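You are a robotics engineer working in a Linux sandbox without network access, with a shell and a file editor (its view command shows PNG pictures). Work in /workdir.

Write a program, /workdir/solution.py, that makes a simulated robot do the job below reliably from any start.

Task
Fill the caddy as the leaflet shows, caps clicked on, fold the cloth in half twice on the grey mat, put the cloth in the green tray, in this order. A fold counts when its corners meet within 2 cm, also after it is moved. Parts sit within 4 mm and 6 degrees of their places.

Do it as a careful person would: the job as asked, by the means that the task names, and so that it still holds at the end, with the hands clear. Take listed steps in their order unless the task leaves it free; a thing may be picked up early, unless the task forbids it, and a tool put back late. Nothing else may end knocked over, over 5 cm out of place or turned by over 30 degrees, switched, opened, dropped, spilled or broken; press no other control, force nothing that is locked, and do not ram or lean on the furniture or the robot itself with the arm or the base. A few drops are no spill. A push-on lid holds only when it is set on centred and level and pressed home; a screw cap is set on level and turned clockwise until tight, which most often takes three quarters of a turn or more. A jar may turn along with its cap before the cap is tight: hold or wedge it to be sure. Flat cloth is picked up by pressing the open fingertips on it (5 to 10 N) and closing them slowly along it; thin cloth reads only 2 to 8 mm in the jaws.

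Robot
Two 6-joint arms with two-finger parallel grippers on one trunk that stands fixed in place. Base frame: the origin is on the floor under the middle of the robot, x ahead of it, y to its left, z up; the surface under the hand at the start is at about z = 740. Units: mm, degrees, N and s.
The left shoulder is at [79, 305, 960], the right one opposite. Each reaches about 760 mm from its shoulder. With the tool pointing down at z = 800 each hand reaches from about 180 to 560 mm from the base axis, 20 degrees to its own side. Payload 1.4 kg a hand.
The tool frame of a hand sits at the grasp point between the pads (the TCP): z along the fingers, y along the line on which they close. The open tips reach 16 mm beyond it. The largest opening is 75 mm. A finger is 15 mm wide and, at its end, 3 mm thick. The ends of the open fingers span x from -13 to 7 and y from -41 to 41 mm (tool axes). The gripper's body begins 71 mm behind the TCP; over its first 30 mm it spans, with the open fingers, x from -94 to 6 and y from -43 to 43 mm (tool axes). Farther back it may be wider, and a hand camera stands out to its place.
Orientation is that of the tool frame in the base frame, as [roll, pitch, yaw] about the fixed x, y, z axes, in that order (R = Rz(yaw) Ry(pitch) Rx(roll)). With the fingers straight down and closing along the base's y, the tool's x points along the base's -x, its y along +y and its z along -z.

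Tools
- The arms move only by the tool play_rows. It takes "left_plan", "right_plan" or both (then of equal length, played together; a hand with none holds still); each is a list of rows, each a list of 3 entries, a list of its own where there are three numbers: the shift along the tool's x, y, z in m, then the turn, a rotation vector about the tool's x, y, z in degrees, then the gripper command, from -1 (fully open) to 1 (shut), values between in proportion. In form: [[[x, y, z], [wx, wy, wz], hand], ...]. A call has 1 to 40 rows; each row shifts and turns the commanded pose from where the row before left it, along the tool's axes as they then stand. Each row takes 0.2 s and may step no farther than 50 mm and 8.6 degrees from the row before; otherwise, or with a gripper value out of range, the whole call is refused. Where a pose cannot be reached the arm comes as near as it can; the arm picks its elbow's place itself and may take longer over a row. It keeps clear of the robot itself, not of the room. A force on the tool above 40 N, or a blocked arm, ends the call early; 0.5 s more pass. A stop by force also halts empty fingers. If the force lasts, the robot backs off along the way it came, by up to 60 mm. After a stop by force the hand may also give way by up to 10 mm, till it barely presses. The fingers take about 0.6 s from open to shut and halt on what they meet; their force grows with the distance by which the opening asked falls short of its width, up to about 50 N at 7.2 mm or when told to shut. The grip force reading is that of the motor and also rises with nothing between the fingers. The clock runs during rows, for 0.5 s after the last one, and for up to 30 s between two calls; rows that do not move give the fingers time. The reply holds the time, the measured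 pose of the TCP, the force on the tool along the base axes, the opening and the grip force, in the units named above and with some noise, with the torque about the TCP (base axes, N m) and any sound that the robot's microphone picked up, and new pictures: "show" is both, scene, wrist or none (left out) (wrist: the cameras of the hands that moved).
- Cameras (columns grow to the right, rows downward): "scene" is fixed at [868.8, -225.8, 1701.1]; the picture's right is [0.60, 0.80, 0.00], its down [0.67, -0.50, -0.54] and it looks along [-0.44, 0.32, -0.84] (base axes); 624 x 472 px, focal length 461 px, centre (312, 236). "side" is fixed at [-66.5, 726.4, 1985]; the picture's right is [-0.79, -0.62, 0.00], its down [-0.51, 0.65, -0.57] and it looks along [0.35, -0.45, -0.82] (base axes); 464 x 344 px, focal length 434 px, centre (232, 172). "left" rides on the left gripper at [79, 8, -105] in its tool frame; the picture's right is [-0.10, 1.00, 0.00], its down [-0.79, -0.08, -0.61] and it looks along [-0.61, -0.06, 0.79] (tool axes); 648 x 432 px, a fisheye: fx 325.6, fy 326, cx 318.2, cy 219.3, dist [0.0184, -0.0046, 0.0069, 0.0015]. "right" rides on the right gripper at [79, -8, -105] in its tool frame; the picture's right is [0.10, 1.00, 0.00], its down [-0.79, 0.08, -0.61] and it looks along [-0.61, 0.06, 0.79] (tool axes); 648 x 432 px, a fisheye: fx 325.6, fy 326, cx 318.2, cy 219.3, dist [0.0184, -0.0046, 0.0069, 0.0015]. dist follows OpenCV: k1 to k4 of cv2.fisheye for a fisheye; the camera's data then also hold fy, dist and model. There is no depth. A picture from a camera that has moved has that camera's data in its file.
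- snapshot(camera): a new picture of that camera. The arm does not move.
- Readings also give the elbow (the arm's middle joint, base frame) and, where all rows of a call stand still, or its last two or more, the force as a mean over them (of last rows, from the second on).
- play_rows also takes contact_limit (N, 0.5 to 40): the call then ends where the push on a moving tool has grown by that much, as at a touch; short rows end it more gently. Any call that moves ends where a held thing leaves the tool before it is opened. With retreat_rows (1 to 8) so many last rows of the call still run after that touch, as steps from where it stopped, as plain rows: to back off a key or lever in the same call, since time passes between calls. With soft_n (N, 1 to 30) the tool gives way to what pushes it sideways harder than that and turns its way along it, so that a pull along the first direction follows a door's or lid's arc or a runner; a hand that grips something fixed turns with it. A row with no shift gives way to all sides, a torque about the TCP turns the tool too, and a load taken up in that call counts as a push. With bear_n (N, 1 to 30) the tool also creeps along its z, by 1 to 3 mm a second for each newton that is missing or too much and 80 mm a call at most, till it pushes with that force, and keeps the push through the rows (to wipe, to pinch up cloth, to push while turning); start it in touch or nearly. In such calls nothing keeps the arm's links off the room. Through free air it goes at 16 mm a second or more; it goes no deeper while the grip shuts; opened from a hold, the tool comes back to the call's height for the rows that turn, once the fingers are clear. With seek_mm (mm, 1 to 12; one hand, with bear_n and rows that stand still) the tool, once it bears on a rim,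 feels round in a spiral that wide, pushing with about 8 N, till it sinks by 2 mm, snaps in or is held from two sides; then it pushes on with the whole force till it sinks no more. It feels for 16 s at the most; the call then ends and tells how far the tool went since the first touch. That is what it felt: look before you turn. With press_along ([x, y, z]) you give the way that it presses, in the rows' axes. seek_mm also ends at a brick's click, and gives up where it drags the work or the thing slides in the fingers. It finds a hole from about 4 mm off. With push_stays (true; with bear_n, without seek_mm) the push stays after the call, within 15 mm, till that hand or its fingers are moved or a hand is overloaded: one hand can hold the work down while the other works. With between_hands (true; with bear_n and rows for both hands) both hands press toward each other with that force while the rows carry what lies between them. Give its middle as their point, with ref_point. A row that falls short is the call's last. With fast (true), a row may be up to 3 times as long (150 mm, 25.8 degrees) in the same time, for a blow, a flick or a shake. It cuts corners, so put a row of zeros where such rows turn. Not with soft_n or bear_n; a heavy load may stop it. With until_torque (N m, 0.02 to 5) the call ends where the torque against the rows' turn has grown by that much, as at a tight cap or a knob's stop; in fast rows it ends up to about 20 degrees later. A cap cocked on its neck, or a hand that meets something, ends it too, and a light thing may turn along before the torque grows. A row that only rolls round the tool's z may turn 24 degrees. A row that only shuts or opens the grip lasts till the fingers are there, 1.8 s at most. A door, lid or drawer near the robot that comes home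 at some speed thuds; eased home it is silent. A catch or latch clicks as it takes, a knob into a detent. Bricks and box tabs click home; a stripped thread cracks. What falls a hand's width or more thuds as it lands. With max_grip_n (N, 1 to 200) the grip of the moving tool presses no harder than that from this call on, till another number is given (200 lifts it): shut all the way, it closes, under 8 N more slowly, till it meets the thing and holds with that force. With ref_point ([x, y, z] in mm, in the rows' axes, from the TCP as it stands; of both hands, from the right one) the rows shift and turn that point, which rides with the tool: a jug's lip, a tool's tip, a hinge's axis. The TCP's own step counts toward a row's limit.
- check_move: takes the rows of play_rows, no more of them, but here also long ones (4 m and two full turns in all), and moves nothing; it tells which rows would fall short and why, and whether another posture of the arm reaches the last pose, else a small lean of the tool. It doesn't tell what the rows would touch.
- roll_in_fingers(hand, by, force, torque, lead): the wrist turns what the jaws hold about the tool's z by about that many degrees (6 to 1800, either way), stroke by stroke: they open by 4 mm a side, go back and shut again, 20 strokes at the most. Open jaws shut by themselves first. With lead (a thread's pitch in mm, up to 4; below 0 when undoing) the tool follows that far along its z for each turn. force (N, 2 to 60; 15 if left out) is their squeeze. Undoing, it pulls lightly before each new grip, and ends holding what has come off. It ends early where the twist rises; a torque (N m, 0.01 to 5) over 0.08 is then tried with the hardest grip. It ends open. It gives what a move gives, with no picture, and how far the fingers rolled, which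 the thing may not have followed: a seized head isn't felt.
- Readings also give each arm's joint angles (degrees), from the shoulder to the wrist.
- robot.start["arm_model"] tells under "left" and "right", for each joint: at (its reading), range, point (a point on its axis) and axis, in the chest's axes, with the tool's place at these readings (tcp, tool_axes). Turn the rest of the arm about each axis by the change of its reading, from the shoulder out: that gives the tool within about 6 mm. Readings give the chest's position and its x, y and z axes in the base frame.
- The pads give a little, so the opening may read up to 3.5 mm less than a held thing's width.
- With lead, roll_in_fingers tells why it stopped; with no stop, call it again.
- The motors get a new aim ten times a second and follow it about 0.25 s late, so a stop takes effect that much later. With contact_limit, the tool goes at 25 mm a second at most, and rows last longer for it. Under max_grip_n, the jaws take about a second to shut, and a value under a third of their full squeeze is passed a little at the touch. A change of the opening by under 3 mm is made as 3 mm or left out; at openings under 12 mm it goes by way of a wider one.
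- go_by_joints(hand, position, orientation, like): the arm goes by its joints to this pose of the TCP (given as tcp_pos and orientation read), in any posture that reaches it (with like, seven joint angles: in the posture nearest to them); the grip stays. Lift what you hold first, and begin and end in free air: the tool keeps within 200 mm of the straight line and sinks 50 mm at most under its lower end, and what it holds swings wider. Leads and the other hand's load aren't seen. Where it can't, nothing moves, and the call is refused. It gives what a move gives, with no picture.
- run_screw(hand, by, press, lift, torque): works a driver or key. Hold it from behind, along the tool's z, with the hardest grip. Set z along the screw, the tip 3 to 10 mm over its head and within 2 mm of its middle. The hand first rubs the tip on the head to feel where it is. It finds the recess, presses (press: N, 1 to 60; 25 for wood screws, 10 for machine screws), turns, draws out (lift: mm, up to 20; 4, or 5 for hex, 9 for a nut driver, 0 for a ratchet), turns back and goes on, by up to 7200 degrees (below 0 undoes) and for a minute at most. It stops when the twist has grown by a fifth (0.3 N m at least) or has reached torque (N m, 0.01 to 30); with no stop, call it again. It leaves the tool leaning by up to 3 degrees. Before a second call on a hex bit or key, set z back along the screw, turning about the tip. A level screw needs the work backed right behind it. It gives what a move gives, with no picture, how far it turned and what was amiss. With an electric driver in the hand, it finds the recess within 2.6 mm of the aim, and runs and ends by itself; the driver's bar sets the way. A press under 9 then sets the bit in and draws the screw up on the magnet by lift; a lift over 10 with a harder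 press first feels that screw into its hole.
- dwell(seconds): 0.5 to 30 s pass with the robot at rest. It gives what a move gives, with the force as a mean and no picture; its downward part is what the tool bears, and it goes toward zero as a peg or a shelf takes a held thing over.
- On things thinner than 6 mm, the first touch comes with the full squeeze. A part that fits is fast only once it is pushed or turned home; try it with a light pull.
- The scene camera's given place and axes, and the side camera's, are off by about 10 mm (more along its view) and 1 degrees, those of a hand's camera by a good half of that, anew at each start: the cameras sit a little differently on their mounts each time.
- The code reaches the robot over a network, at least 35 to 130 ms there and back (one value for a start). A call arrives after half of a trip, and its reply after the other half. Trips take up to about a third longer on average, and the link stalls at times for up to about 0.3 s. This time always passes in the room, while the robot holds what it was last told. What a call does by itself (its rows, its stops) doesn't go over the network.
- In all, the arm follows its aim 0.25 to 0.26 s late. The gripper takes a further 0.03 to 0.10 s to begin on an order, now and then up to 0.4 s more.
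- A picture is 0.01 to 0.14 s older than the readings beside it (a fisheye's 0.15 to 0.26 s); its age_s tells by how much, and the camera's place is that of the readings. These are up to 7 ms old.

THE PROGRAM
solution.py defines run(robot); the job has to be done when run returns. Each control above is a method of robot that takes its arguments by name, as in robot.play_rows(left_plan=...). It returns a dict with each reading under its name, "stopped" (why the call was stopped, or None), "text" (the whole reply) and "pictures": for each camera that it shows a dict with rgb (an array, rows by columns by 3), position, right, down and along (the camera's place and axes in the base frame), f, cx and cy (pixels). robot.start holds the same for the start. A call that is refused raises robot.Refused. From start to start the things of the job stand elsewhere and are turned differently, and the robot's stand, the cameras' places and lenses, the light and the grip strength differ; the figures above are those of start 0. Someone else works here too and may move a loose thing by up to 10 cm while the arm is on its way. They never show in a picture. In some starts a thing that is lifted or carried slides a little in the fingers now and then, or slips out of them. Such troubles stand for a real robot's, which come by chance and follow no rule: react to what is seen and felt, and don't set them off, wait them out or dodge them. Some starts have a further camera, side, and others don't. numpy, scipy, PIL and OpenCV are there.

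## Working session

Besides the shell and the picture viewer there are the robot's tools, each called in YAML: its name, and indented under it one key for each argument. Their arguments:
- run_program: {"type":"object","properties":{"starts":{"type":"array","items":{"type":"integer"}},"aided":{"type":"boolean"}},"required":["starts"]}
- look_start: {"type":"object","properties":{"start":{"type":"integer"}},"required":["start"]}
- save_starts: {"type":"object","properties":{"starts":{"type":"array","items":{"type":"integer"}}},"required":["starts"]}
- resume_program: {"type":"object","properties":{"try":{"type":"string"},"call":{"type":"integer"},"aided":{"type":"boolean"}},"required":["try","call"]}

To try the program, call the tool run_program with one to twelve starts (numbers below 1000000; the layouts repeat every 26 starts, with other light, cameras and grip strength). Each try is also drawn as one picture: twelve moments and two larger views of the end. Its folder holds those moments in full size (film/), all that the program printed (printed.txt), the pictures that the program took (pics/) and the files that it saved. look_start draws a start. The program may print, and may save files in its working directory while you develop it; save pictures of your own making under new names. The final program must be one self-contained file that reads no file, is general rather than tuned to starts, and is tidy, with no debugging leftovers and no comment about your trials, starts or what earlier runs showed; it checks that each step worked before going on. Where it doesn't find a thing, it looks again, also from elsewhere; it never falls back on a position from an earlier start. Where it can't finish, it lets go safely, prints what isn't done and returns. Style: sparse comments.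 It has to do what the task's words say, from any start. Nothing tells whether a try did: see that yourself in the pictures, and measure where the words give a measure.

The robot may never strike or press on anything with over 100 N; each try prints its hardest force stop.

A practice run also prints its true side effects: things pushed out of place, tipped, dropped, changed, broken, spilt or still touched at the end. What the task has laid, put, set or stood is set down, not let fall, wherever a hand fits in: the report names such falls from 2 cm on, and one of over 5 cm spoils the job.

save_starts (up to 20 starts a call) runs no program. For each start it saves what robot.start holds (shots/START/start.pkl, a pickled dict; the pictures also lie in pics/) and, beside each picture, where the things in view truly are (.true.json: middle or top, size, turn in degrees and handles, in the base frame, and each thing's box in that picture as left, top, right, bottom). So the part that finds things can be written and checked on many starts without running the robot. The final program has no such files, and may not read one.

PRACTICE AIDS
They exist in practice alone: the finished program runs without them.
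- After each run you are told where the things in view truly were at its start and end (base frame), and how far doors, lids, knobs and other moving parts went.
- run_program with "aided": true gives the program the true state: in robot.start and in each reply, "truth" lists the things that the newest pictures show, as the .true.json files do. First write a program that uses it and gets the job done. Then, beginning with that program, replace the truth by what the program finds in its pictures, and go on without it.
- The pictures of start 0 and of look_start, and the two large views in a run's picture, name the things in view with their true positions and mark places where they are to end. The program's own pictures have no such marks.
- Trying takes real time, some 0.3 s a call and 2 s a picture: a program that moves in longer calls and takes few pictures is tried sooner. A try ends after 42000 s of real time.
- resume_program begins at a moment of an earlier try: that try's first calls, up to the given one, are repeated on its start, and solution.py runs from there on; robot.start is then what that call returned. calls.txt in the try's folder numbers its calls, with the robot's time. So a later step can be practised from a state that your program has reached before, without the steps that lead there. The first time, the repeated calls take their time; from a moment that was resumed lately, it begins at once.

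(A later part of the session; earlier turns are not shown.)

```bash
cd /workdir && grep "dip\|entered\|marker [0-9] \|put left" runs/047_start3/out.txt | head -48 | cut -c1-120; python3 show.py 3 1 150,60,500,330 "runs/047_start3/c_183*" "runs/047_start3/c_188*" "runs/047_start3/c_217*" "runs/047_start3/c_221*" "runs/047_start3/c_234*" "runs/047_start3/c_240*"
```

```text
black marker 0 79
   put left tilt 90 q5 62 q6 -2 cost 8
   dip [0.9 0.5 0. ] [-3.1 -2.3 36.8]
   dip [0.9 0.5 0. ] [-0.3  1.7 33. ]
   dip [0.9 0.5 0. ] [ 1.4  3.  30.7]
   entered [ 1.4  3.  30.7]
black marker 1 105
blue marker 0 107
   put left tilt 84 q5 -58 q6 9 cost 3
   dip [ 0.5 -0.9  0. ] [-1.2  2.2 38.7]
   dip [ 0.5 -0.9  0. ] [ 0.2 -0.7 35.5]
   dip [ 0.5 -0.9  0. ] [ 1.1 -1.1 31.5]
   entered [ 1.1 -1.1 31.5]
blue marker 1 133
red marker 0 135
   put left tilt 84 q5 -58 q6 9 cost 3
   dip [ 0.5 -0.9  0. ] [-1.   3.1 38.4]
   dip [ 0.5 -0.9  0. ] [ 1.6 -0.7 35. ]
   dip [ 0.5 -0.9  0. ] [ 2.1 -1.2 31. ]
   entered [ 2.1 -1.2 31. ]
red marker 1 161
green marker 0 163
   put left tilt 90 q5 -82 q6 -1 cost 4
   dip [ 0.5 -0.9  0. ] [-0.8  2.  41.7]
   dip [ 0.5 -0.9  0. ] [ 1.6 -4.3 41.1]
   dip [ 0.5 -0.9  0. ] [ 3.3 -5.7 40.3]
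   entered [ 3.3 -5.7 40.3]
   put left tilt 5 q5 -5 q6 88 cost 15
   entered [ 0.9 -0.8 26.8]
green marker 1 198
   put left tilt 66 q5 57 q6 -45 cost 3
   dip [0.5 0.9 0. ] [ 1.1 -3.  40.5]
   dip [0.5 0.9 0. ] [ 1.6 -2.  40.1]
   dip [0.5 0.9 0. ] [ 3.1 -0.9 39.9]
   entered [ 3.1 -0.9 39.9]
   put left tilt 66 q5 -57 q6 42 cost 3
   dip [ 0.5 -0.9  0. ] [-1.4  3.6 40. ]
   dip [ 0.5 -0.9  0. ] [ 0.5 -0.7 35.6]
   dip [ 0.5 -0.9  0. ] [-0.1  0.2 31.2]
   entered [-0.1  0.2 31.2]
green marker 2 243
   put left tilt 78 q5 -56 q6 18 cost 4
   entered [-0.1 -0.2 20.1]
   put left tilt 84 q5 -58 q6 9 cost 4
   entered [ 1.1 -1.2 21. ]
   put left tilt 60 q5 -60 q6 -86 cost 4
   put left tilt 41 q5 -39 q6 -73 cost 10
   entered [-0.6  0.9 26.3]
```

View /workdir/tmp/a.png

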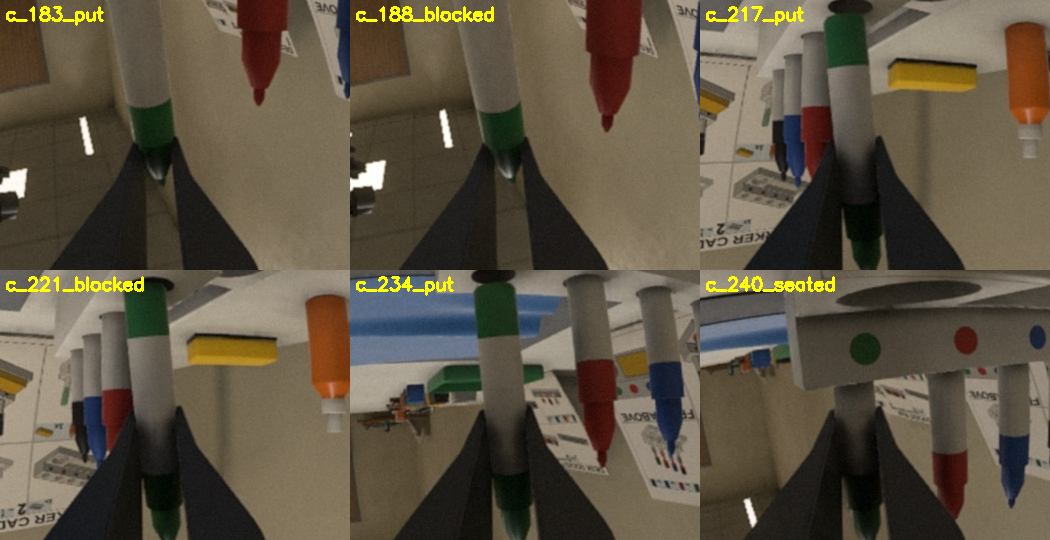

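```bash
cd /workdir && ls runs/047_start3/pics | grep png | tr '\n' ' ' | cut -c1-900; grep wrist runs/047_start3/text.txt | awk '{print $1+77-77}' | tr '\n' ' ' | cut -c1-400; cat t3.py | head -30
```

```text
102_left.png 105_left.png 107_left.png 116_left.png 119_left.png 122_left.png 128_left.png 135_left.png 137_left.png 139_left.png 149_left.png 151_left.png 161_left.png 166_left.png 169_left.png 171_left.png 179_left.png 182_left.png 192_left.png 198_left.png 200_left.png 202_left.png 211_left.png 213_left.png 220_left.png 225_left.png 233_left.png 238_left.png 240_left.png 247_left.png 249_left.png 254_left.png 256_left.png 260_left.png 265_left.png 271_left.png 274_left.png 280_left.png 286_left.png 288_left.png 290_left.png 296_left.png 299_left.png 302_left.png 304_left.png 309_left.png 320_left.png 322_left.png 324_left.png 330_left.png 333_left.png 335_left.png 339_left.png 342_left.png 352_left.png 355_left.png 357_left.png 366_left.png 368_left.png 372_left.png 378_left.png 383_left.png 385_left.png 387_left.png 389_left.png 391_left.png 393_left.png 396_left.png 398_left.png 400
79 81 83 91 93 96 102 107 109 111 119 121 130 135 137 139 146 148 158 163 165 167 175 177 183 188 195 200 202 208 210 215 217 221 225 231 234 240 245 247 249 255 257 260 262 267 277 279 281 287 289 291 295 298 308 310 312 321 323 327 332 337 339 341 343 345 347 349 351 353 355 357 359 361 363 365 367 369 371 373 375 377 379 382 384 386 388 390 392 394 396 399 402 404 407 409 412 414 416 418 420 42
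from off import *
def things(): return [Thing('marker caddy',CADDY),Thing('board eraser',ERASER,'yellow'),Thing('board spray bottle',BOTTLE,'orange')]+[Thing(c+' marker',MARKER,c) for c in INKS]+[Thing(c+' marker cap',CAP,c) for c in INKS]
MID={id(CADDY):23,id(ERASER):15.5,id(BOTTLE):58,id(MARKER):64,id(CAP):20}
def err(th,pose,t,W):
    p=W.inv()*pose;c=p.carry(np.array([[0,0,MID[id(th.shape)]]]))[0]
    yaw=bearing(p.R[:,2]) if th.shape in(CAP,MARKER) else bearing(p.R[:,0])
    return np.r_[c-t['centre'],wrap(yaw-t['yaw'],360 if th.shape is CADDY else 90)]
def draw(v,shape,pose,im=None,s=1):
    im=cv2.resize(v.rgb[...,::-1],None,fx=s,fy=s,interpolation=cv2.INTER_CUBIC) if im is None else im
    eye=pose.inv().carry(v.pose.p[None])[0];o=shape.outline(eye);o=o[~hidden(o[:,0],eye,shape.solids,-.7)]
    for u in (v.pixels(pose.carry(o[:,0]))+.5)*s-.5: cv2.circle(im,tuple(np.round(u).astype(int)),1,(255,0,255),-1)
    return im
if __name__=='__main__':
  for s in (0,1,12,16):
    arm,V,P,mat=cal(s);T=camlib.truth(s);W=to_world(mat,T)
    g=Map(mat.p[0]-290,mat.p[0]+290,mat.p[1]+50,mat.p[1]+580,2)
    for th in things():
        t0=time.time();G=guesses(th,V,g);t1=time.time();c=G[0].p
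        near=sorted([v for v in V if v.sees(c[None])[0]],key=lambda v:norm(v.pose.p-c))[:6]
        F=[fit(th.shape,p,near,[10,10,3,1,1,10]) for p in G];p,sc=max(F,key=lambda f:f[1])
        print(s,th.name.ljust(18),err(th,p,T[th.name],W).round(1),np.round([f[1] for f in F],2),'%.1f %.1f'%(t1-t0,time.time()-t1))
```

```bash
cd /workdir && df -h . | tail -1; du -sh runs; cat >> dev/dbg.py <<'E'
_look, _states = Motion.look, []
def _logged_look(self, arm):
    v = _look(self, arm)
    if not _states: _states.append(open('states.pkl', 'wb'))
    pickle.dump((self.robot.n, arm.side, [(a.q, a.opening, a.held and a.held.name, a.hold and (a.hold.p, a.hold.R)) for a in self.arms],
                 {t.name: (t.pose.p, t.pose.R, t.base and t.base.name) for t in self.things if t.pose}, self.robot.truth.get('cloth')), _states[0]); _states[0].flush()
    return v
Motion.look = _logged_look
E
python3 - <<'E'
s=open('/workdir/off.py').read();s=s[:s.index('def replay')]
s+='''def replay(run,b,call):
    """puts the bench in its state at a look of a run; returns the view"""
    d=f'/workdir/runs/{run}';L=[(n,r) for n,name,kw,r in load(d+'/log.pkl') if name!='start' and r['pictures']]
    side=[c for n,r in L if n==call for c in r['pictures']][0];k=[n for n,r in L if side in r['pictures']].index(call)
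    f=sorted(glob.glob(f'{d}/pics/*_{side}.png'),key=lambda f:int(f.split('/')[-1].split('_')[0]));f=f[len(f)-sum(side in r['pictures'] for n,r in L)+k]
    arm=getattr(b,side);arm.read(dict(L)[call])
    if glob.glob(d+'/states.pkl'):
        n,_,A,T,b.true_cloth=[s for s in load(d+'/states.pkl') if s[0]==call][0];by={t.name:t for t in b.things}
        for a,(q,o,held,hold) in zip(b.arms,A): a.q,a.opening,a.held,a.hold=q,o,by.get(held),hold and Pose(*hold)
        for name,(p,R,base) in T.items(): by[name].pose,by[name].base=Pose(p,R),by.get(base)
    return View(arm,cv2.imread(f)[...,::-1].copy())
'''
open('/workdir/off.py','w').write(s)
E
cat > t21.py <<'E'
from t3 import *
b=bench('047_start3','blue-cap',Filler);a=b.left;W=to_world(b.mat,camlib.truth(3));ims=[]
for n in (337,339,341,402):
    v=replay('047_start3',b,n);P=W*flat(297,260,740)
    p,sc=fit(CAP,P,[v],ON_TABLE,(8,4,2),about=P.p+20*UP);print(n,sc,p.p-P.p)
    u=v.pixels(P.p).astype(int);im=draw(v,CAP,p,s=3);im=cv2.copyMakeBorder(im,200,200,200,200,0);ims.append(im[3*u[1]:3*u[1]+400,3*u[0]:3*u[0]+400])
cv2.imwrite('tmp/a.png',np.hstack(ims))
E
python3 t21.py
```

```text
/dev/vda        252G  4.4G   77G   6% /
1.7G	runs
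337 1.0 [ 0.13  0.19 -0.5 ]
339 1.0 [-1.19 -0.17  0.19]
341 1.0 [-1.49  0.01 -0.37]
402 1.0 [ 0.96  1.09 -0.17]
```

View /workdir/tmp/a.png

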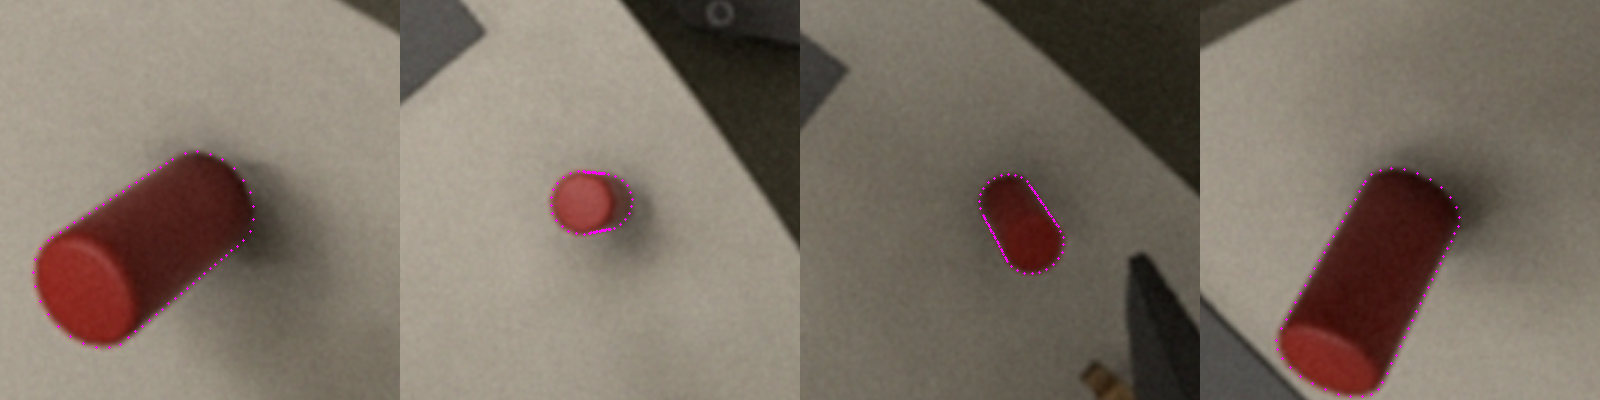

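```bash
cd /workdir && cat > t21.py <<'E'
from t3 import *
b=bench('047_start3','blue-cap',Filler);a=b.left;W=to_world(b.mat,camlib.truth(3));ims=[]
v=replay('047_start3',b,337);P=W*flat(297,260,740)
for d in ([3.1,-10.6,0],[0,5,0],[10,0,0],[-7,-7,0],[0,15,0]):
  for re in ((14,8,4,2),(20,14,8,4,2),(24,16,10,6,4,2,2)):
    Q=P.shifted(d);p,sc=fit(CAP,Q,[v],ON_TABLE,re,about=Q.p+20*UP);print(d,re,'%.2f'%sc,p.p-P.p,turn_of(p.R))
E
python3 t21.py
```

```text
[3.1, -10.6, 0] (14, 8, 4, 2) 1.00 [-0.37  0.36  0.04] [-0.06 -0.1  -6.18]
[3.1, -10.6, 0] (20, 14, 8, 4, 2) 1.00 [ 0.16  0.17 -0.54] [-0.03 -0.14  0.54]
[3.1, -10.6, 0] (24, 16, 10, 6, 4, 2, 2) 1.00 [ 0.16  0.18 -0.54] [-0.03 -0.14  0.44]
[0, 5, 0] (14, 8, 4, 2) 1.00 [ 0.12  0.2  -0.49] [-0.03 -0.15  0.08]
[0, 5, 0] (20, 14, 8, 4, 2) 1.00 [ 0.12  0.2  -0.48] [-0.03 -0.16  0.21]
[0, 5, 0] (24, 16, 10, 6, 4, 2, 2) 1.00 [ 0.11  0.21 -0.48] [-0.02 -0.16  0.4 ]
[10, 0, 0] (14, 8, 4, 2) 1.00 [ 0.17  0.17 -0.55] [-0.03 -0.14  0.26]
[10, 0, 0] (20, 14, 8, 4, 2) 1.00 [ 0.17  0.17 -0.55] [-0.03 -0.14  0.44]
[10, 0, 0] (24, 16, 10, 6, 4, 2, 2) 1.00 [ 0.16  0.18 -0.54] [-0.02 -0.14  0.39]
[-7, -7, 0] (14, 8, 4, 2) 1.00 [ 0.09  0.2  -0.47] [-0.04 -0.15  1.4 ]
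[-7, -7, 0] (20, 14, 8, 4, 2) 1.00 [ 0.12  0.19 -0.48] [-0.04 -0.15 -0.1 ]
[-7, -7, 0] (24, 16, 10, 6, 4, 2, 2) 1.00 [ 0.12  0.19 -0.49] [-0.04 -0.15  0.34]
[0, 15, 0] (14, 8, 4, 2) 0.23 [-3.84 13.96 -0.04] [-0.02  0.02 -0.03]
[0, 15, 0] (20, 14, 8, 4, 2) 0.29 [-4.4   8.91 -0.18] [ 0.01 -0.04  0.1 ]
[0, 15, 0] (24, 16, 10, 6, 4, 2, 2) 1.00 [ 0.09  0.21 -0.46] [-0.03 -0.16  0.87]
```

```bash
cd /workdir && python3 - <<'E'
def sub(f,a,b,n=1):
    s=open(f).read(); assert a in s,(f,a); open(f,'w').write(s.replace(a,b,n))
# fit: repeat while moving, unknown visibility, same-coloured background
sub('src/f_things.py','''def fit(shape, pose, views, spread, reaches=(8, 4, 2), others=(), held=False, about=None):
    """Moves a shape onto its edges in the views; returns its pose and the share of its outline that was found."""''','''def fit(shape, pose, views, spread, reaches=(8, 4, 2), others=(), held=False, about=None, alike=()):
    """Moves a shape onto its edges in the views; returns its pose and the share of its outline that was found, -1 if none is in sight.

    Edges are left out where other solids hide them, or where solids of a like colour stand behind them."""''')
sub('src/f_things.py','''    for reach in reaches:
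        terms, expected = [], 0
''','''    reaches, spare = list(reaches), 3
    while reaches:
        reach, terms, expected = reaches[0], [], 0
''')
sub('src/f_things.py','''            outline = outline[~hidden(where.carry(outline[:, 0]), view.pose.p, others, 2)]
''','''            points = where.carry(outline[:, 0])
            outline = outline[~hidden(points, view.pose.p, others, 2) & ~hidden(points, 2 * points - view.pose.p, alike, 2)]
''')
sub('src/f_things.py','''            return pose, 0.
''','''            return pose, -1.
''')
sub('src/f_things.py','''        trust = np.concatenate([term[-1] for term in terms])
''','''        trust, before = np.concatenate([term[-1] for term in terms]), misses(x)
''')
sub('src/f_things.py','''    return moved(x), float''','''        if spare and np.sum(np.abs(misses(x) - before) > .5 * reach) > .2 * expected:
            spare -= 1
        else:
            reaches.pop(0)
    return moved(x), float''')
sub('src/f_things.py','''    if thing.shape is CAP:
        return [lying(x, y, TABLE + 10, yaw) * Pose(-20 * UP) for x, y, yaw in best([(evidence(TABLE + 10), 50, blob(-20, 20, 10))], np.arange(0, 180, 7.5))]
    if thing.shape is BOTTLE:
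        disc = lambda x, y: (share(np.hypot(x, y) < 18) - .5 * share(np.abs(np.hypot(x, y) - 27) < 6)) / 3
        return [flat(x, y, TABLE) for x, y, _ in best([(evidence(TABLE + z), 40, disc) for z in (8, 40, 72)], [0])]
''','''    if thing.shape in (CAP, BOTTLE):
        radius, length = (10, CAP_LENGTH) if thing.shape is CAP else (18.25, 80)
        disc = lambda x, y: (share(np.hypot(x, y) < radius) - .5 * share(np.abs(np.hypot(x, y) - radius - 9) < 6)) / 3
        standing = best([(evidence(TABLE + z * length), 40, disc) for z in (.1, .5, .9)], [0])
        fallen = best([(evidence(TABLE + radius), length + 10, blob(-length / 2, length / 2, radius))], np.arange(0, 180, 7.5))
        return [flat(x, y, TABLE) for x, y, _ in standing] + [lying(x, y, TABLE + radius, yaw + flip) * Pose(-length / 2 * UP)
                                                              for x, y, yaw in fallen for flip in (0, 180)[:1 + (thing.shape is BOTTLE)]]
''')
sub('src/f_things.py',"lathe([(0, 18.25), (77, 18.25)], ('free', None))","lathe([(0, 18.25), (77, 18.25), (87, 11.5)], ('free', None))")
sub('src/h_survey.py','''        best = None, .55
        for guess in guesses(thing, views, grid):
            near = sorted((view for view in views if view.sees(guess.p[None])[0]), key=lambda view: norm(view.pose.p - guess.p))
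            best = max(best, fit(thing.shape, guess, near[:6], [10, 10, 3, 1, 1, 10]), key=lambda found: found[1])
        thing.pose, thing.score = best
        return thing.pose is not None
''','''        best, others = (None, .55), self.scenery([other for other in self.things if thing in (other, other.base, other.base and other.base.base)])
        for guess in guesses(thing, views, grid):
            middle = (guess * Pose(thing.shape.middle)).p
            near = sorted((view for view in views if view.sees(middle[None])[0]), key=lambda view: norm(view.pose.p - middle))
            found = fit(thing.shape, guess, near[:6], [10, 10, 3, 1, 1, 10], others=others, about=middle)
            if found[1] > best[1] and gap(others, carry_balls(found[0], thing.shape.balls)) > -6:
                best = found
        if best[0]:
            self.shift(thing, best[0])
            thing.base = None
        return best[0] is not None

    def shift(self, thing, pose):
        """Moves a thing, with all that sits in it."""
        for other in self.things:
            if other.base is thing:
                self.shift(other, pose * thing.pose.inv() * other.pose)
        thing.pose = pose
''')
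s=open('src/j_hands.py').read();a=s.index('    def shift(');b=s.index('    def blockers');s=s[:a]+s[b:]
a=s.index('    def refit(');b=s.index('    def face_cap')
s=s[:a]+'''    def alike(self, thing):
        return [solid for other in self.markers + self.caps if other is not thing and other.colour == thing.colour for solid in other.solids()]

    def refit(self, thing, view, reaches=(14, 8, 4, 2), least=.5, hidden_counts=False):
        """Corrects the pose of a thing from a picture; tells whether it was seen there."""
        spread = IN_CADDY if thing.base else ON_TABLE
        pose, score = fit(thing.shape, thing.pose, [view], spread, reaches, self.blockers(thing, view), about=thing.middle())
        self.note('refit', thing, pose, score)  # dev
        if score > least:
            self.shift(thing, pose)
        return score > least or hidden_counts and score < 0

    def inspect(self, thing, unlike=()):
        return self.gaze(thing.middle(), 200., [thing], thing.pose.R[:, 2] if thing.shape is CAP else None, unlike=unlike)

    def find(self, thing):
        """Looks at a thing where it was last seen; failing that, ever wider around."""
        views, last = [], thing.pose and thing.middle()
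        for _ in range(3 * bool(thing.pose)):
            views.append(self.inspect(thing, views))
            if self.refit(thing, views[-1], least=.6):
                return views[-1]
            self.locate(thing, views)
        sweeps = [(self.left, self.on_mat(0, 330), 8, 200), (self.left, self.on_mat(0, 100), 8, 200), (self.right, self.on_mat(0, -250), 8, 200)]
        for sweep in [(view.arm, last, 5, 90) for view in views[:1]] + sweeps[::-1 if thing is self.tray else 1]:
            if self.locate(thing, self.tour(*sweep)) and self.refit(thing, view := self.inspect(thing)):
                return view
        raise Lost(f'the {thing.name} was not found')

'''+s[b:]
a=s.index('        measure = lambda hold');b=s.index("        log('   hold")
s=s[:a]+'''        def measure(start):
            hold, score = fit(thing.shape, start, [view], IN_HAND, (12, 6, 3, 2), held=True, about=PAD, alike=self.alike(thing))
            return hold, score, score - norm((hold * arm.hold.inv() * Pose(PAD)).p - PAD) / 80 - norm(turn_of(hold.R @ arm.hold.R.T)) / 100

        hold, score, _ = measure(arm.hold)
        if 0 <= score < .65:
            tries = [Pose(PAD, rot(1, swing)) * arm.hold.shifted(-PAD + slide * arm.hold.R[:, 0 if thing.shape is ERASER else 2])
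                     for swing in (0, -12, 12, -25, 25) for slide in (0, -7, 7, -14, 14)]
            hold, score, _ = max(map(measure, tries), key=lambda found: found[2])
'''+s[b:]
s=s.replace("            raise Slipped(thing.name)\n","            raise Slipped(thing.name)\n\n")
a=s.index('    def align(');b=s.index('    def press(')
s=s[:a]+'''    def align(self, arm, base, target, within):
        """Brings the held thing to a pose that is given relative to a base, watching both; fails if the base has gone."""
        for _ in range(5):
            view = self.look(arm)
            self.crop(view, (base.pose * target).p, 'put')  # dev
            self.check_hold(arm, view)
            if view.sees((base.pose * target).carry(np.array([[0, 0, -12.]])))[0] and not self.refit(base, view, (8, 4, 2), .35, True):
                return False
            now, goal = arm.tool() * arm.hold, base.pose * target
            miss, skew = goal.p - now.p, norm(turn_of(now.R.T @ goal.R))
            log('   miss', miss, 'skew %.1f' % skew)  # dev
            if skew > 7:
                return False
            if norm(miss[:2]) < 2 * within and abs(miss[2]) < 4 and skew < 2:
                self.settle(arm, goal.p, arm.hold.p, within)
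                break
            if skew > 1.5 or norm(miss) > 15:
                self.glide(arm, goal.shifted(2 * UP) * arm.hold.inv(), 10)
            self.settle(arm, goal.p, arm.hold.p, within)
        return True

    def slant(self, arm, entry):
        """The side to which a marker can best be tipped over its hole, so that one edge of its tail dips in."""
        sides = rot(2, np.arange(0, 360, 30))[..., 0]
        tools = Pose(entry.p, turn(TIPPED * np.cross(UP, sides)) @ entry.R) * arm.hold.inv()
        q = np.array([arm.joints(tools.shifted(shift)) for shift in (12 * UP - 4 * sides, 3 * sides - 10 * UP)])
        room = gap(self.surroundings(arm, []), arm.balls(np.nan_to_num(q), arm.opening), 12.).min(0)
        return sides[np.argmax(np.minimum(room, 2 * slack(q).min(0)) - 12 * tools.R[:, 2, 2] + self.chance.uniform(0, 1, len(sides)))]

    def leaving(self, arm, seat):
        options = self.leaves(arm, arm.held, seat, Holds(stack([arm.hold]), [arm.opening + 1], [0]))
        log('   put cost %.0f' % options.cost.min(), self.desc(options.stance(0, options.cost.argmin())))  # dev
        return options.stance(0, options.cost.argmin()) if np.isfinite(options.cost.min()) else None

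    def lower(self, arm, goal, beyond=1.):
        now = (arm.tool() * arm.hold).p
        self.glide(arm, Pose([*now[:2], goal.p[2] - beyond], goal.R) * arm.hold.inv(), 5, False)
        log('   lowered', (arm.tool() * arm.hold).p - goal.p)  # dev

    def set_down(self, arm, seat):
        """Puts the held thing on the table."""
        thing = arm.held
        self.check_hold(arm, self.look(arm))
        stance = self.leaving(arm, seat)
        if not stance:
            raise Stuck(f'the {thing.name} cannot be put down as it is held')
        goal = stance.tool * arm.hold
        self.travel(arm, arm.joints(stance.tool.shifted(28 * UP)))
        self.settle(arm, goal.p + 24 * UP, arm.hold.p, 2, 2)
        self.lower(arm, goal, 2)
        self.relax(arm)
        self.let_go(arm, stance.way, stance.opening + 1)
        thing.pose = goal

    def enter(self, arm, seat, side):
        """Feels the held thing into the mouth of its seat; tells whether it went in."""
        shifts = [-8 * UP, 7 * side - 3 * UP, -5 * UP] if side.any() else [-14 * UP]
        across = np.cross(UP, side) if side.any() else arm.tool().R[:, 1]
        for k, shift in enumerate(shifts + [5 * across - UP, -10 * across - UP, 5 * across - 2 * UP]):
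            self.push(arm, shift, arm.hold.p)
            height = (arm.tool() * arm.hold).p[2] - seat.poses().p[0, 2]
            log('   dip', (arm.tool() * arm.hold).p - seat.poses().p[0])  # dev
            if k >= len(shifts) - 1 and height < seat.depth - 4:
                return True
        return False

    def insert(self, arm, seat):
        """Brings the held thing into a seat in the caddy and lets go of it there."""
        thing, base, sure, stance = arm.held, seat.base, False, None
        for _ in range(6):
            stance = self.leaving(arm, seat) or sure and stance
            if not stance:
                raise Stuck(f'the {thing.name} cannot be put in as it is held')
            goal = stance.tool * stance.hold
            mouth = seat.poses().p[0, 2] + seat.depth
            side = self.slant(arm, goal.shifted(seat.depth * UP)) if thing.shape is MARKER else 0 * UP
            place = base.pose.inv() * goal
            entry = base.pose.inv() * Pose(goal.p + (seat.depth + 6) * UP - 3.5 * side, turn(TIPPED * np.cross(UP, side)) @ goal.R)
            hover = lambda: arm.joints((base.pose * entry).shifted(4 * UP) * arm.hold.inv())
            if not sure:
                view = self.gaze([*goal.p[:2], mouth], 170., [base], arms=[arm], near=hover())
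                self.crop(view, base.middle(), 'base')  # dev
                self.check_hold(arm, view)
                if not self.refit(base, view):
                    self.find(self.caddy)
                    continue
            if slack(hover()) < 0:
                continue
            self.travel(arm, hover())
            sure = self.align(arm, base, entry, .8)
            if sure and self.enter(arm, seat, side):
                break
            self.relax(arm)
            self.nudge(arm, 14 * UP, arm.hold.p, 2)
        else:
            raise Stuck(f'the {thing.name} does not go in')
        goal = base.pose * place
        if side.any():
            self.glide(arm, Pose((arm.tool() * arm.hold).p - 1.5 * side - 4 * UP, goal.R) * arm.hold.inv(), 5, False)
        self.lower(arm, goal)
        self.crop(self.look(arm), goal.p, 'seated')  # dev
        if thing.shape is CAP:
            snaps = self.snaps
            with suppress(Halted):
                self.press(arm)
            thing.fast = self.snaps > snaps
        self.relax(arm)
        self.let_go(arm, stance.way, stance.opening + 1)
        thing.pose, thing.base = base.pose * seat.places[0], base

    def put(self, arm, seat):
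        (self.insert if seat.base else self.set_down)(arm, seat)

'''+s[b:]
s=s.replace('''        self.settle(arm, (tool * Pose(PAD)).p, PAD, 1., 2)
''','''        self.settle(arm, (tool * Pose(PAD)).p, PAD, 1., 2)
        if norm((arm.tool() * Pose(PAD)).p - (tool * Pose(PAD)).p) > 6:
            self.relax(arm)
            self.glide(arm, arm.tool().shifted(stance.way), 12)
            raise Stuck(f'the fingers met something beside the {thing.name}')
''')
open('src/j_hands.py','w').write(s)
sub('src/c_arm.py','class Halted(Stuck):','''class Lost(Stuck):
    """A thing that is nowhere to be seen."""


class Halted(Stuck):''')
sub('src/i_plan.py','''        ways = np.where(above[:, None] < 25, (above[:, None] + 42) * UP,''','''        rise = UP - tools.R[..., 1] * tools.R[:, 2:, 1]
        ways = np.where(above[:, None] < 25, (above[:, None] + 42) * unit(rise),''')
sub('src/i_plan.py','15 / (np.clip(reach, 0, 25) + 1)','40 / (np.clip(reach, 0, 25) + 2)')
sub('src/i_plan.py','''+ holds.cost + 6 * (arm is self.right)
                few''','''+ holds.cost + 6 * (arm is self.right)
                first += self.chance.uniform(0, 3 * thing.failures, first.shape)
                few''')
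sub('src/f_things.py',"        self.fast = False\n","        self.fast, self.failures = False, 0\n")
sub('src/k_caddy.py','''                self.put(stance.arm, seat)
            except Stuck as trouble:
                log('   STUCK', trouble, self.robot.n)  # dev
                self.rescue()
        raise''','''                self.put(stance.arm, seat)
            except Stuck as trouble:
                log('   STUCK', trouble, self.robot.n)  # dev
                thing.failures += 1 + 2 * isinstance(trouble, Lost)
                self.rescue()
                if thing.failures > 5:
                    break
        raise''')
sub('src/k_caddy.py','for attempt in range(7):','for attempt in range(9):')
sub('dev/rec.py',"        for t in r.get('truth') or []: self.truth[t['name']] = t\n","""        for t in r.get('truth') or []:
            o = self.truth.get(t['name']); self.truth[t['name']] = t; c = lambda t: np.array(t.get('centre') or t.get('top') or [0, 0, 0], float)
            if o and norm(c(t) - c(o)) > 7 and min(norm(c(t) - self.last[s + '_tcp_pos']) for s in ('left', 'right')) > 70: log('   JUMP', self.n, t['name'], c(o), c(t))
""")
E
cat > t22.py <<'E'
from t3 import *
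for s in (1,18,6,3):
    b=bench('011_start%d'%s,'cal',Filler);t0=time.time();b.furnish();T=camlib.truth(s);W=to_world(b.mat,T)
    o=[]
    for th in b.things[:1]+b.things[2:]:
        t=T[{'caddy':'marker caddy','eraser':'board eraser','bottle':'board spray bottle'}.get(th.name,th.name.replace(' cap',' marker cap'))]
        o.append('%.0f'%norm(err(th,th.pose,t,W)[:3]) if th.pose else 'NONE')
    print(s,o,'%.0fs'%(time.time()-t0))
b=bench('047_start3','blue-cap',Filler);W=to_world(b.mat,camlib.truth(3));ims=[]
for n in (337,339,402):
    v=replay('047_start3',b,n);t0=time.time();print(b.locate(b.caps[2],[v]),(W.inv()*b.caps[2].pose).p,time.time()-t0)
for n in (310,312):
    v=replay('047_start3',b,n);p,sc=fit(BOTTLE,b.bottle.pose,[v],ON_TABLE);print(sc);ims.append(draw(v,BOTTLE,p,s=3)[150:1200,:600])
cv2.imwrite('tmp/a.png',np.hstack(ims))
E
python3 build.py dbg go; python3 t22.py
```

```text
1 ['1', '2', '2', '1', '1', '0', '1', '1', '1', '0', '0'] 16s
18 ['0', '1', '2', '1', '1', '1', '1', '1', '1', '2', '1'] 16s
6 ['1', '1', '1', '1', '1', '0', '1', '1', '1', '1', '1'] 17s
3 ['1', '2', '2', '1', '1', '0', '1', '1', '1', '1', '1'] 17s
True [297.16 260.18 739.56] 0.3188939094543457
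True [295.59 259.94 741.29] 0.2898082733154297
True [298.   261.07 739.83] 0.3359999656677246
0.6170212765957447
0.7553191489361702
```

View /workdir/tmp/a.png

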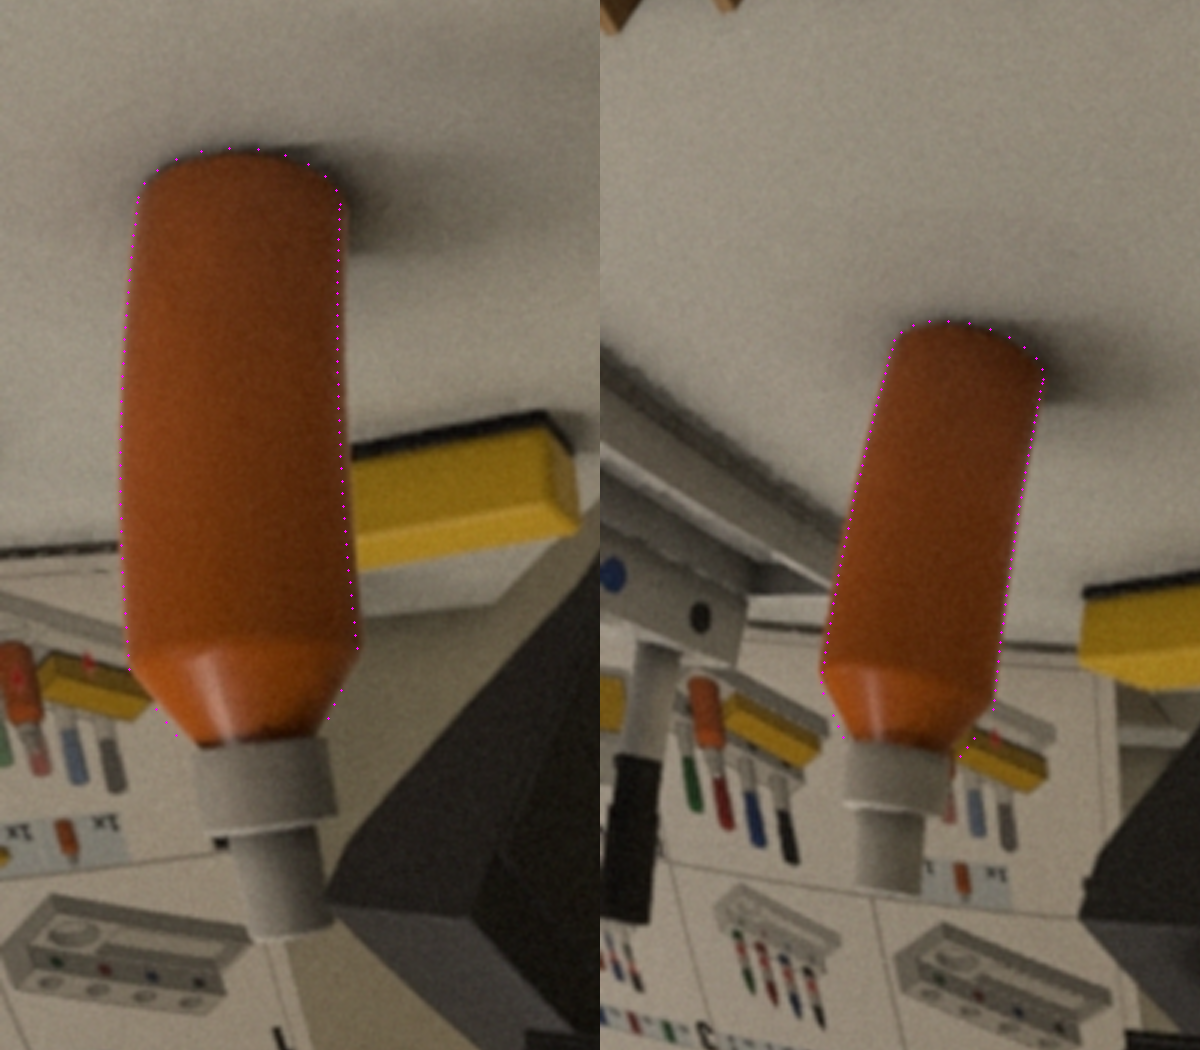

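```bash
cd /workdir && sed -i 's/(77, 18.25), (87, 11.5)\]/(76, 18.25), (87, 10.3)]/' src/f_things.py && python3 build.py dbg go && cat > sm.sh <<'E'
#!/bin/bash
# sm.sh RUN : short summary of the logs of a run
for d in runs/$1_start*; do echo "== $d"; grep -a "STUCK\|JUMP\|BRING\|^stand\|Error\|^[a-z ]* [2-9] [0-9]*$" $d/out.txt | cut -c1-${2:-130}; echo "snap at: $(grep -a 'press.* 1$' $d/out.txt | awk '{print $2}' | tr '\n' ' ') last: $(grep -a checkpoint $d/out.txt | tail -1)"; done
E
chmod +x sm.sh
```

```text
(no output)
```

run_program:
  starts: [0,2,4,5]
  aided: true

```text
start 0: the program ran to its end; ended at 742 s after 399 calls; force stops 0; side effects: wb red marker is still touched; picture: runs/048_start0/film.png
truly, at the start (base frame, mm): marker caddy middle [598.0, 318.0, 764.0], turned 62.0 degrees; black marker middle [373.0, 447.0, 755.0], turned -90.0 degrees; blue marker middle [373.0, 535.0, 755.0], turned -90.0 degrees; red marker middle [373.0, 405.0, 755.0], turned -90.0 degrees; green marker middle [373.0, 491.0, 755.0], turned -90.0 degrees; board eraser middle [590.0, 507.0, 755.0], turned 161.0 degrees; board spray bottle middle [312.0, 299.0, 798.0], turned 27.0 degrees; black marker cap middle [473.0, 379.0, 750.0], turned 96.0 degrees; blue marker cap middle [448.0, 322.0, 750.0], turned 25.0 degrees; red marker cap middle [458.0, 271.0, 750.0], turned -10.0 degrees; green marker cap middle [359.0, 366.0, 750.0], turned -173.0 degrees; cloth middle [445.0, 37.0, 744.0], its own corners [[273.0, 169.0, 741.0], [312.0, -134.0, 743.0], [617.0, -90.0, 743.0], [580.0, 196.0, 743.0]], 99% lying open; grey mat top [484.0, 45.0, 742.0], turned -90.0 degrees; tray top [589.0, -276.0, 744.0], turned -92.0 degrees
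truly, at the end (base frame, mm): marker caddy middle [562.0, 356.0, 763.0], turned 63.0 degrees; black marker middle [373.0, 447.0, 755.0], turned -90.0 degrees; blue marker middle [373.0, 535.0, 755.0], turned -90.0 degrees; red marker middle [192.0, 322.0, 1066.0], turned -84.0 degrees; green marker middle [566.0, 429.0, 810.0], turned -109.0 degrees; board eraser middle [590.0, 507.0, 755.0], turned 161.0 degrees; board spray bottle middle [312.0, 299.0, 798.0], turned 27.0 degrees; black marker cap middle [473.0, 379.0, 750.0], turned 96.0 degrees; blue marker cap middle [448.0, 322.0, 750.0], turned 25.0 degrees; red marker cap middle [458.0, 271.0, 750.0], turned -10.0 degrees; green marker cap middle [359.0, 366.0, 750.0], turned -173.0 degrees; cloth middle [445.0, 37.0, 744.0], its own corners [[273.0, 169.0, 741.0], [312.0, -134.0, 743.0], [617.0, -90.0, 743.0], [580.0, 196.0, 743.0]], 99% lying open; grey mat top [484.0, 45.0, 742.0], turned -90.0 degrees; tray top [589.0, -276.0, 744.0], turned -92.0 degrees; green tray middle [589.0, -276.0, 755.0], turned -92.0 degrees
Traceback (most recent call last):
  File "solution.py", line 1860, in run
    b.fill(); b.park(b.left); b.park(b.right); checkpoint(b, 'filled')
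    ~~~~~~^^
  File "solution.py", line 1764, in fill
    self.place(thing)
    ~~~~~~~~~~^^^^^^^
  File "solution.py", line 1756, in place
    raise Stuck(f'the {thing.name} is not in its place')
<run_path>.Stuck: the red marker is not in its place

calls 399 real 978

start 2: the program ran to its end; ended at 1748 s after 1114 calls; force stops 0; side effects: none; picture: runs/048_start2/film.png
truly, at the start (base frame, mm): marker caddy middle [621.0, 293.0, 763.0], turned 115.0 degrees; black marker middle [373.0, 397.0, 755.0], turned -90.0 degrees; blue marker middle [373.0, 485.0, 755.0], turned -90.0 degrees; red marker middle [373.0, 355.0, 755.0], turned -90.0 degrees; green marker middle [373.0, 441.0, 755.0], turned -90.0 degrees; board eraser middle [516.0, 470.0, 755.0], turned 110.0 degrees; board spray bottle middle [448.0, 219.0, 798.0], turned 57.0 degrees; black marker cap middle [411.0, 278.0, 750.0], turned 159.0 degrees; blue marker cap middle [315.0, 304.0, 750.0], turned 10.0 degrees; red marker cap middle [389.0, 217.0, 750.0], turned 65.0 degrees; green marker cap middle [287.0, 60.0, 751.0], turned -91.0 degrees; cloth middle [471.0, -35.0, 744.0], its own corners [[303.0, 101.0, 743.0], [333.0, -202.0, 743.0], [639.0, -167.0, 743.0], [611.0, 120.0, 743.0]], 99% lying open; grey mat top [484.0, -5.0, 742.0], turned -90.0 degrees; tray top [602.0, -321.0, 744.0], turned -103.0 degrees
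truly, at the end (base frame, mm): marker caddy middle [615.0, 292.0, 763.0], turned 136.0 degrees; black marker middle [642.0, 224.0, 810.0], turned -51.0 degrees; blue marker middle [611.0, 255.0, 810.0], turned -51.0 degrees; red marker middle [577.0, 286.0, 810.0], turned -131.0 degrees; green marker middle [545.0, 316.0, 810.0], turned -127.0 degrees; board eraser middle [468.0, 473.0, 755.0], turned -95.0 degrees; board spray bottle middle [448.0, 219.0, 798.0], turned 57.0 degrees; black marker cap middle [642.0, 224.0, 864.0], turned -113.0 degrees; blue marker cap middle [611.0, 255.0, 864.0], turned -98.0 degrees; red marker cap middle [577.0, 286.0, 864.0], turned 121.0 degrees; green marker cap middle [545.0, 316.0, 864.0], turned 114.0 degrees; cloth middle [471.0, -35.0, 744.0], its own corners [[304.0, 102.0, 743.0], [333.0, -202.0, 743.0], [639.0, -167.0, 743.0], [611.0, 120.0, 743.0]], 99% lying open; grey mat top [484.0, -5.0, 742.0], turned -90.0 degrees; tray top [602.0, -321.0, 744.0], turned -103.0 degrees
Traceback (most recent call last):
  File "solution.py", line 1860, in run
    b.fill(); b.park(b.left); b.park(b.right); checkpoint(b, 'filled')
    ~~~~~~^^
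  File "solution.py", line 1764, in fill
    self.place(thing)
    ~~~~~~~~~~^^^^^^^
  File "solution.py", line 1756, in place
    raise Stuck(f'the {thing.name} is not in its place')
<run_path>.Stuck: the eraser is not in its place

calls 1114 real 2188

start 4: the program ran to its end; ended at 665 s after 344 calls; force stops 0; side effects: wb black marker is still touched; picture: runs/048_start4/film.png
truly, at the start (base frame, mm): marker caddy middle [601.0, 348.0, 763.0], turned 131.0 degrees; black marker middle [373.0, 447.0, 755.0], turned -90.0 degrees; blue marker middle [373.0, 535.0, 755.0], turned -90.0 degrees; red marker middle [373.0, 405.0, 755.0], turned -90.0 degrees; green marker middle [373.0, 491.0, 755.0], turned -90.0 degrees; board eraser middle [580.0, 525.0, 755.0], turned 60.0 degrees; board spray bottle middle [388.0, 284.0, 798.0], turned -156.0 degrees; black marker cap middle [320.0, 331.0, 750.0], turned -85.0 degrees; blue marker cap middle [431.0, 357.0, 750.0], turned -128.0 degrees; red marker cap middle [476.0, 251.0, 751.0], turned 85.0 degrees; green marker cap middle [487.0, 554.0, 750.0], turned 136.0 degrees; cloth middle [511.0, 55.0, 744.0], its own corners [[341.0, 189.0, 743.0], [376.0, -115.0, 743.0], [681.0, -74.0, 743.0], [648.0, 213.0, 743.0]], 99% lying open; grey mat top [484.0, 45.0, 742.0], turned -90.0 degrees; tray top [662.0, -274.0, 744.0], turned -88.0 degrees
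truly, at the end (base frame, mm): marker caddy middle [601.0, 348.0, 763.0], turned 131.0 degrees; black marker middle [187.0, 326.0, 1070.0], turned -79.0 degrees; blue marker middle [373.0, 535.0, 755.0], turned -90.0 degrees; red marker middle [373.0, 405.0, 755.0], turned -90.0 degrees; green marker middle [373.0, 491.0, 755.0], turned -90.0 degrees; board eraser middle [580.0, 525.0, 755.0], turned 60.0 degrees; board spray bottle middle [388.0, 284.0, 798.0], turned -156.0 degrees; black marker cap middle [320.0, 331.0, 750.0], turned -85.0 degrees; blue marker cap middle [431.0, 357.0, 750.0], turned -128.0 degrees; red marker cap middle [476.0, 251.0, 751.0], turned 85.0 degrees; green marker cap middle [487.0, 554.0, 750.0], turned 136.0 degrees; cloth middle [511.0, 55.0, 744.0], its own corners [[341.0, 189.0, 743.0], [376.0, -115.0, 743.0], [681.0, -74.0, 743.0], [648.0, 213.0, 743.0]], 99% lying open; grey mat top [484.0, 45.0, 742.0], turned -90.0 degrees; tray top [662.0, -274.0, 744.0], turned -88.0 degrees; green tray middle [662.0, -274.0, 755.0], turned -88.0 degrees; blue charging module middle [559.0, -440.0, 762.0], turned -87.0 degrees
Traceback (most recent call last):
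  File "solution.py", line 1860, in run
    b.fill(); b.park(b.left); b.park(b.right); checkpoint(b, 'filled')
    ~~~~~~^^
  File "solution.py", line 1764, in fill
    self.place(thing)
    ~~~~~~~~~~^^^^^^^
  File "solution.py", line 1756, in place
    raise Stuck(f'the {thing.name} is not in its place')
<run_path>.Stuck: the black marker is not in its place

calls 344 real 901

start 5: the program ran to its end; ended at 660 s after 343 calls; force stops 0; side effects: wb green marker is still touched; picture: runs/048_start5/film.png
truly, at the start (base frame, mm): marker caddy middle [531.0, 163.0, 764.0], turned -99.0 degrees; black marker middle [323.0, 297.0, 755.0], turned -90.0 degrees; blue marker middle [323.0, 385.0, 755.0], turned -90.0 degrees; red marker middle [323.0, 255.0, 755.0], turned -90.0 degrees; green marker middle [323.0, 341.0, 755.0], turned -90.0 degrees; board eraser middle [517.0, 336.0, 755.0], turned -20.0 degrees; board spray bottle middle [419.0, 202.0, 798.0], turned -156.0 degrees; black marker cap middle [343.0, 101.0, 751.0], turned 99.0 degrees; blue marker cap middle [231.0, 158.0, 750.0], turned -84.0 degrees; red marker cap middle [426.0, 338.0, 750.0], turned -93.0 degrees; green marker cap middle [353.0, 176.0, 750.0], turned -27.0 degrees; cloth middle [416.0, -91.0, 744.0], its own corners [[245.0, 42.0, 743.0], [282.0, -262.0, 743.0], [587.0, -219.0, 743.0], [552.0, 67.0, 746.0]], 99% lying open; grey mat top [434.0, -105.0, 742.0], turned -90.0 degrees; tray top [625.0, -400.0, 744.0], turned -85.0 degrees
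truly, at the end (base frame, mm): marker caddy middle [531.0, 163.0, 764.0], turned -99.0 degrees; black marker middle [323.0, 297.0, 755.0], turned -90.0 degrees; blue marker middle [323.0, 385.0, 755.0], turned -90.0 degrees; red marker middle [323.0, 255.0, 755.0], turned -90.0 degrees; green marker middle [183.0, 323.0, 1082.0], turned -78.0 degrees; board eraser middle [517.0, 336.0, 755.0], turned -20.0 degrees; board spray bottle middle [419.0, 202.0, 798.0], turned -156.0 degrees; black marker cap middle [343.0, 101.0, 751.0], turned 99.0 degrees; blue marker cap middle [231.0, 158.0, 750.0], turned -84.0 degrees; red marker cap middle [426.0, 338.0, 750.0], turned -93.0 degrees; green marker cap middle [353.0, 176.0, 750.0], turned -27.0 degrees; cloth middle [416.0, -91.0, 744.0], its own corners [[245.0, 42.0, 743.0], [282.0, -262.0, 743.0], [587.0, -219.0, 743.0], [552.0, 67.0, 746.0]], 99% lying open; grey mat top [434.0, -105.0, 742.0], turned -90.0 degrees; tray top [625.0, -400.0, 744.0], turned -85.0 degrees; blue charging module middle [509.0, -590.0, 762.0], turned -87.0 degrees; green socket module middle [509.0, -665.0, 762.0], turned -87.0 degrees
Traceback (most recent call last):
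  File "solution.py", line 1860, in run
    b.fill(); b.park(b.left); b.park(b.right); checkpoint(b, 'filled')
    ~~~~~~^^
  File "solution.py", line 1764, in fill
    self.place(thing)
    ~~~~~~~~~~^^^^^^^
  File "solution.py", line 1756, in place
    raise Stuck(f'the {thing.name} is not in its place')
<run_path>.Stuck: the green marker is not in its place

calls 343 real 907
```

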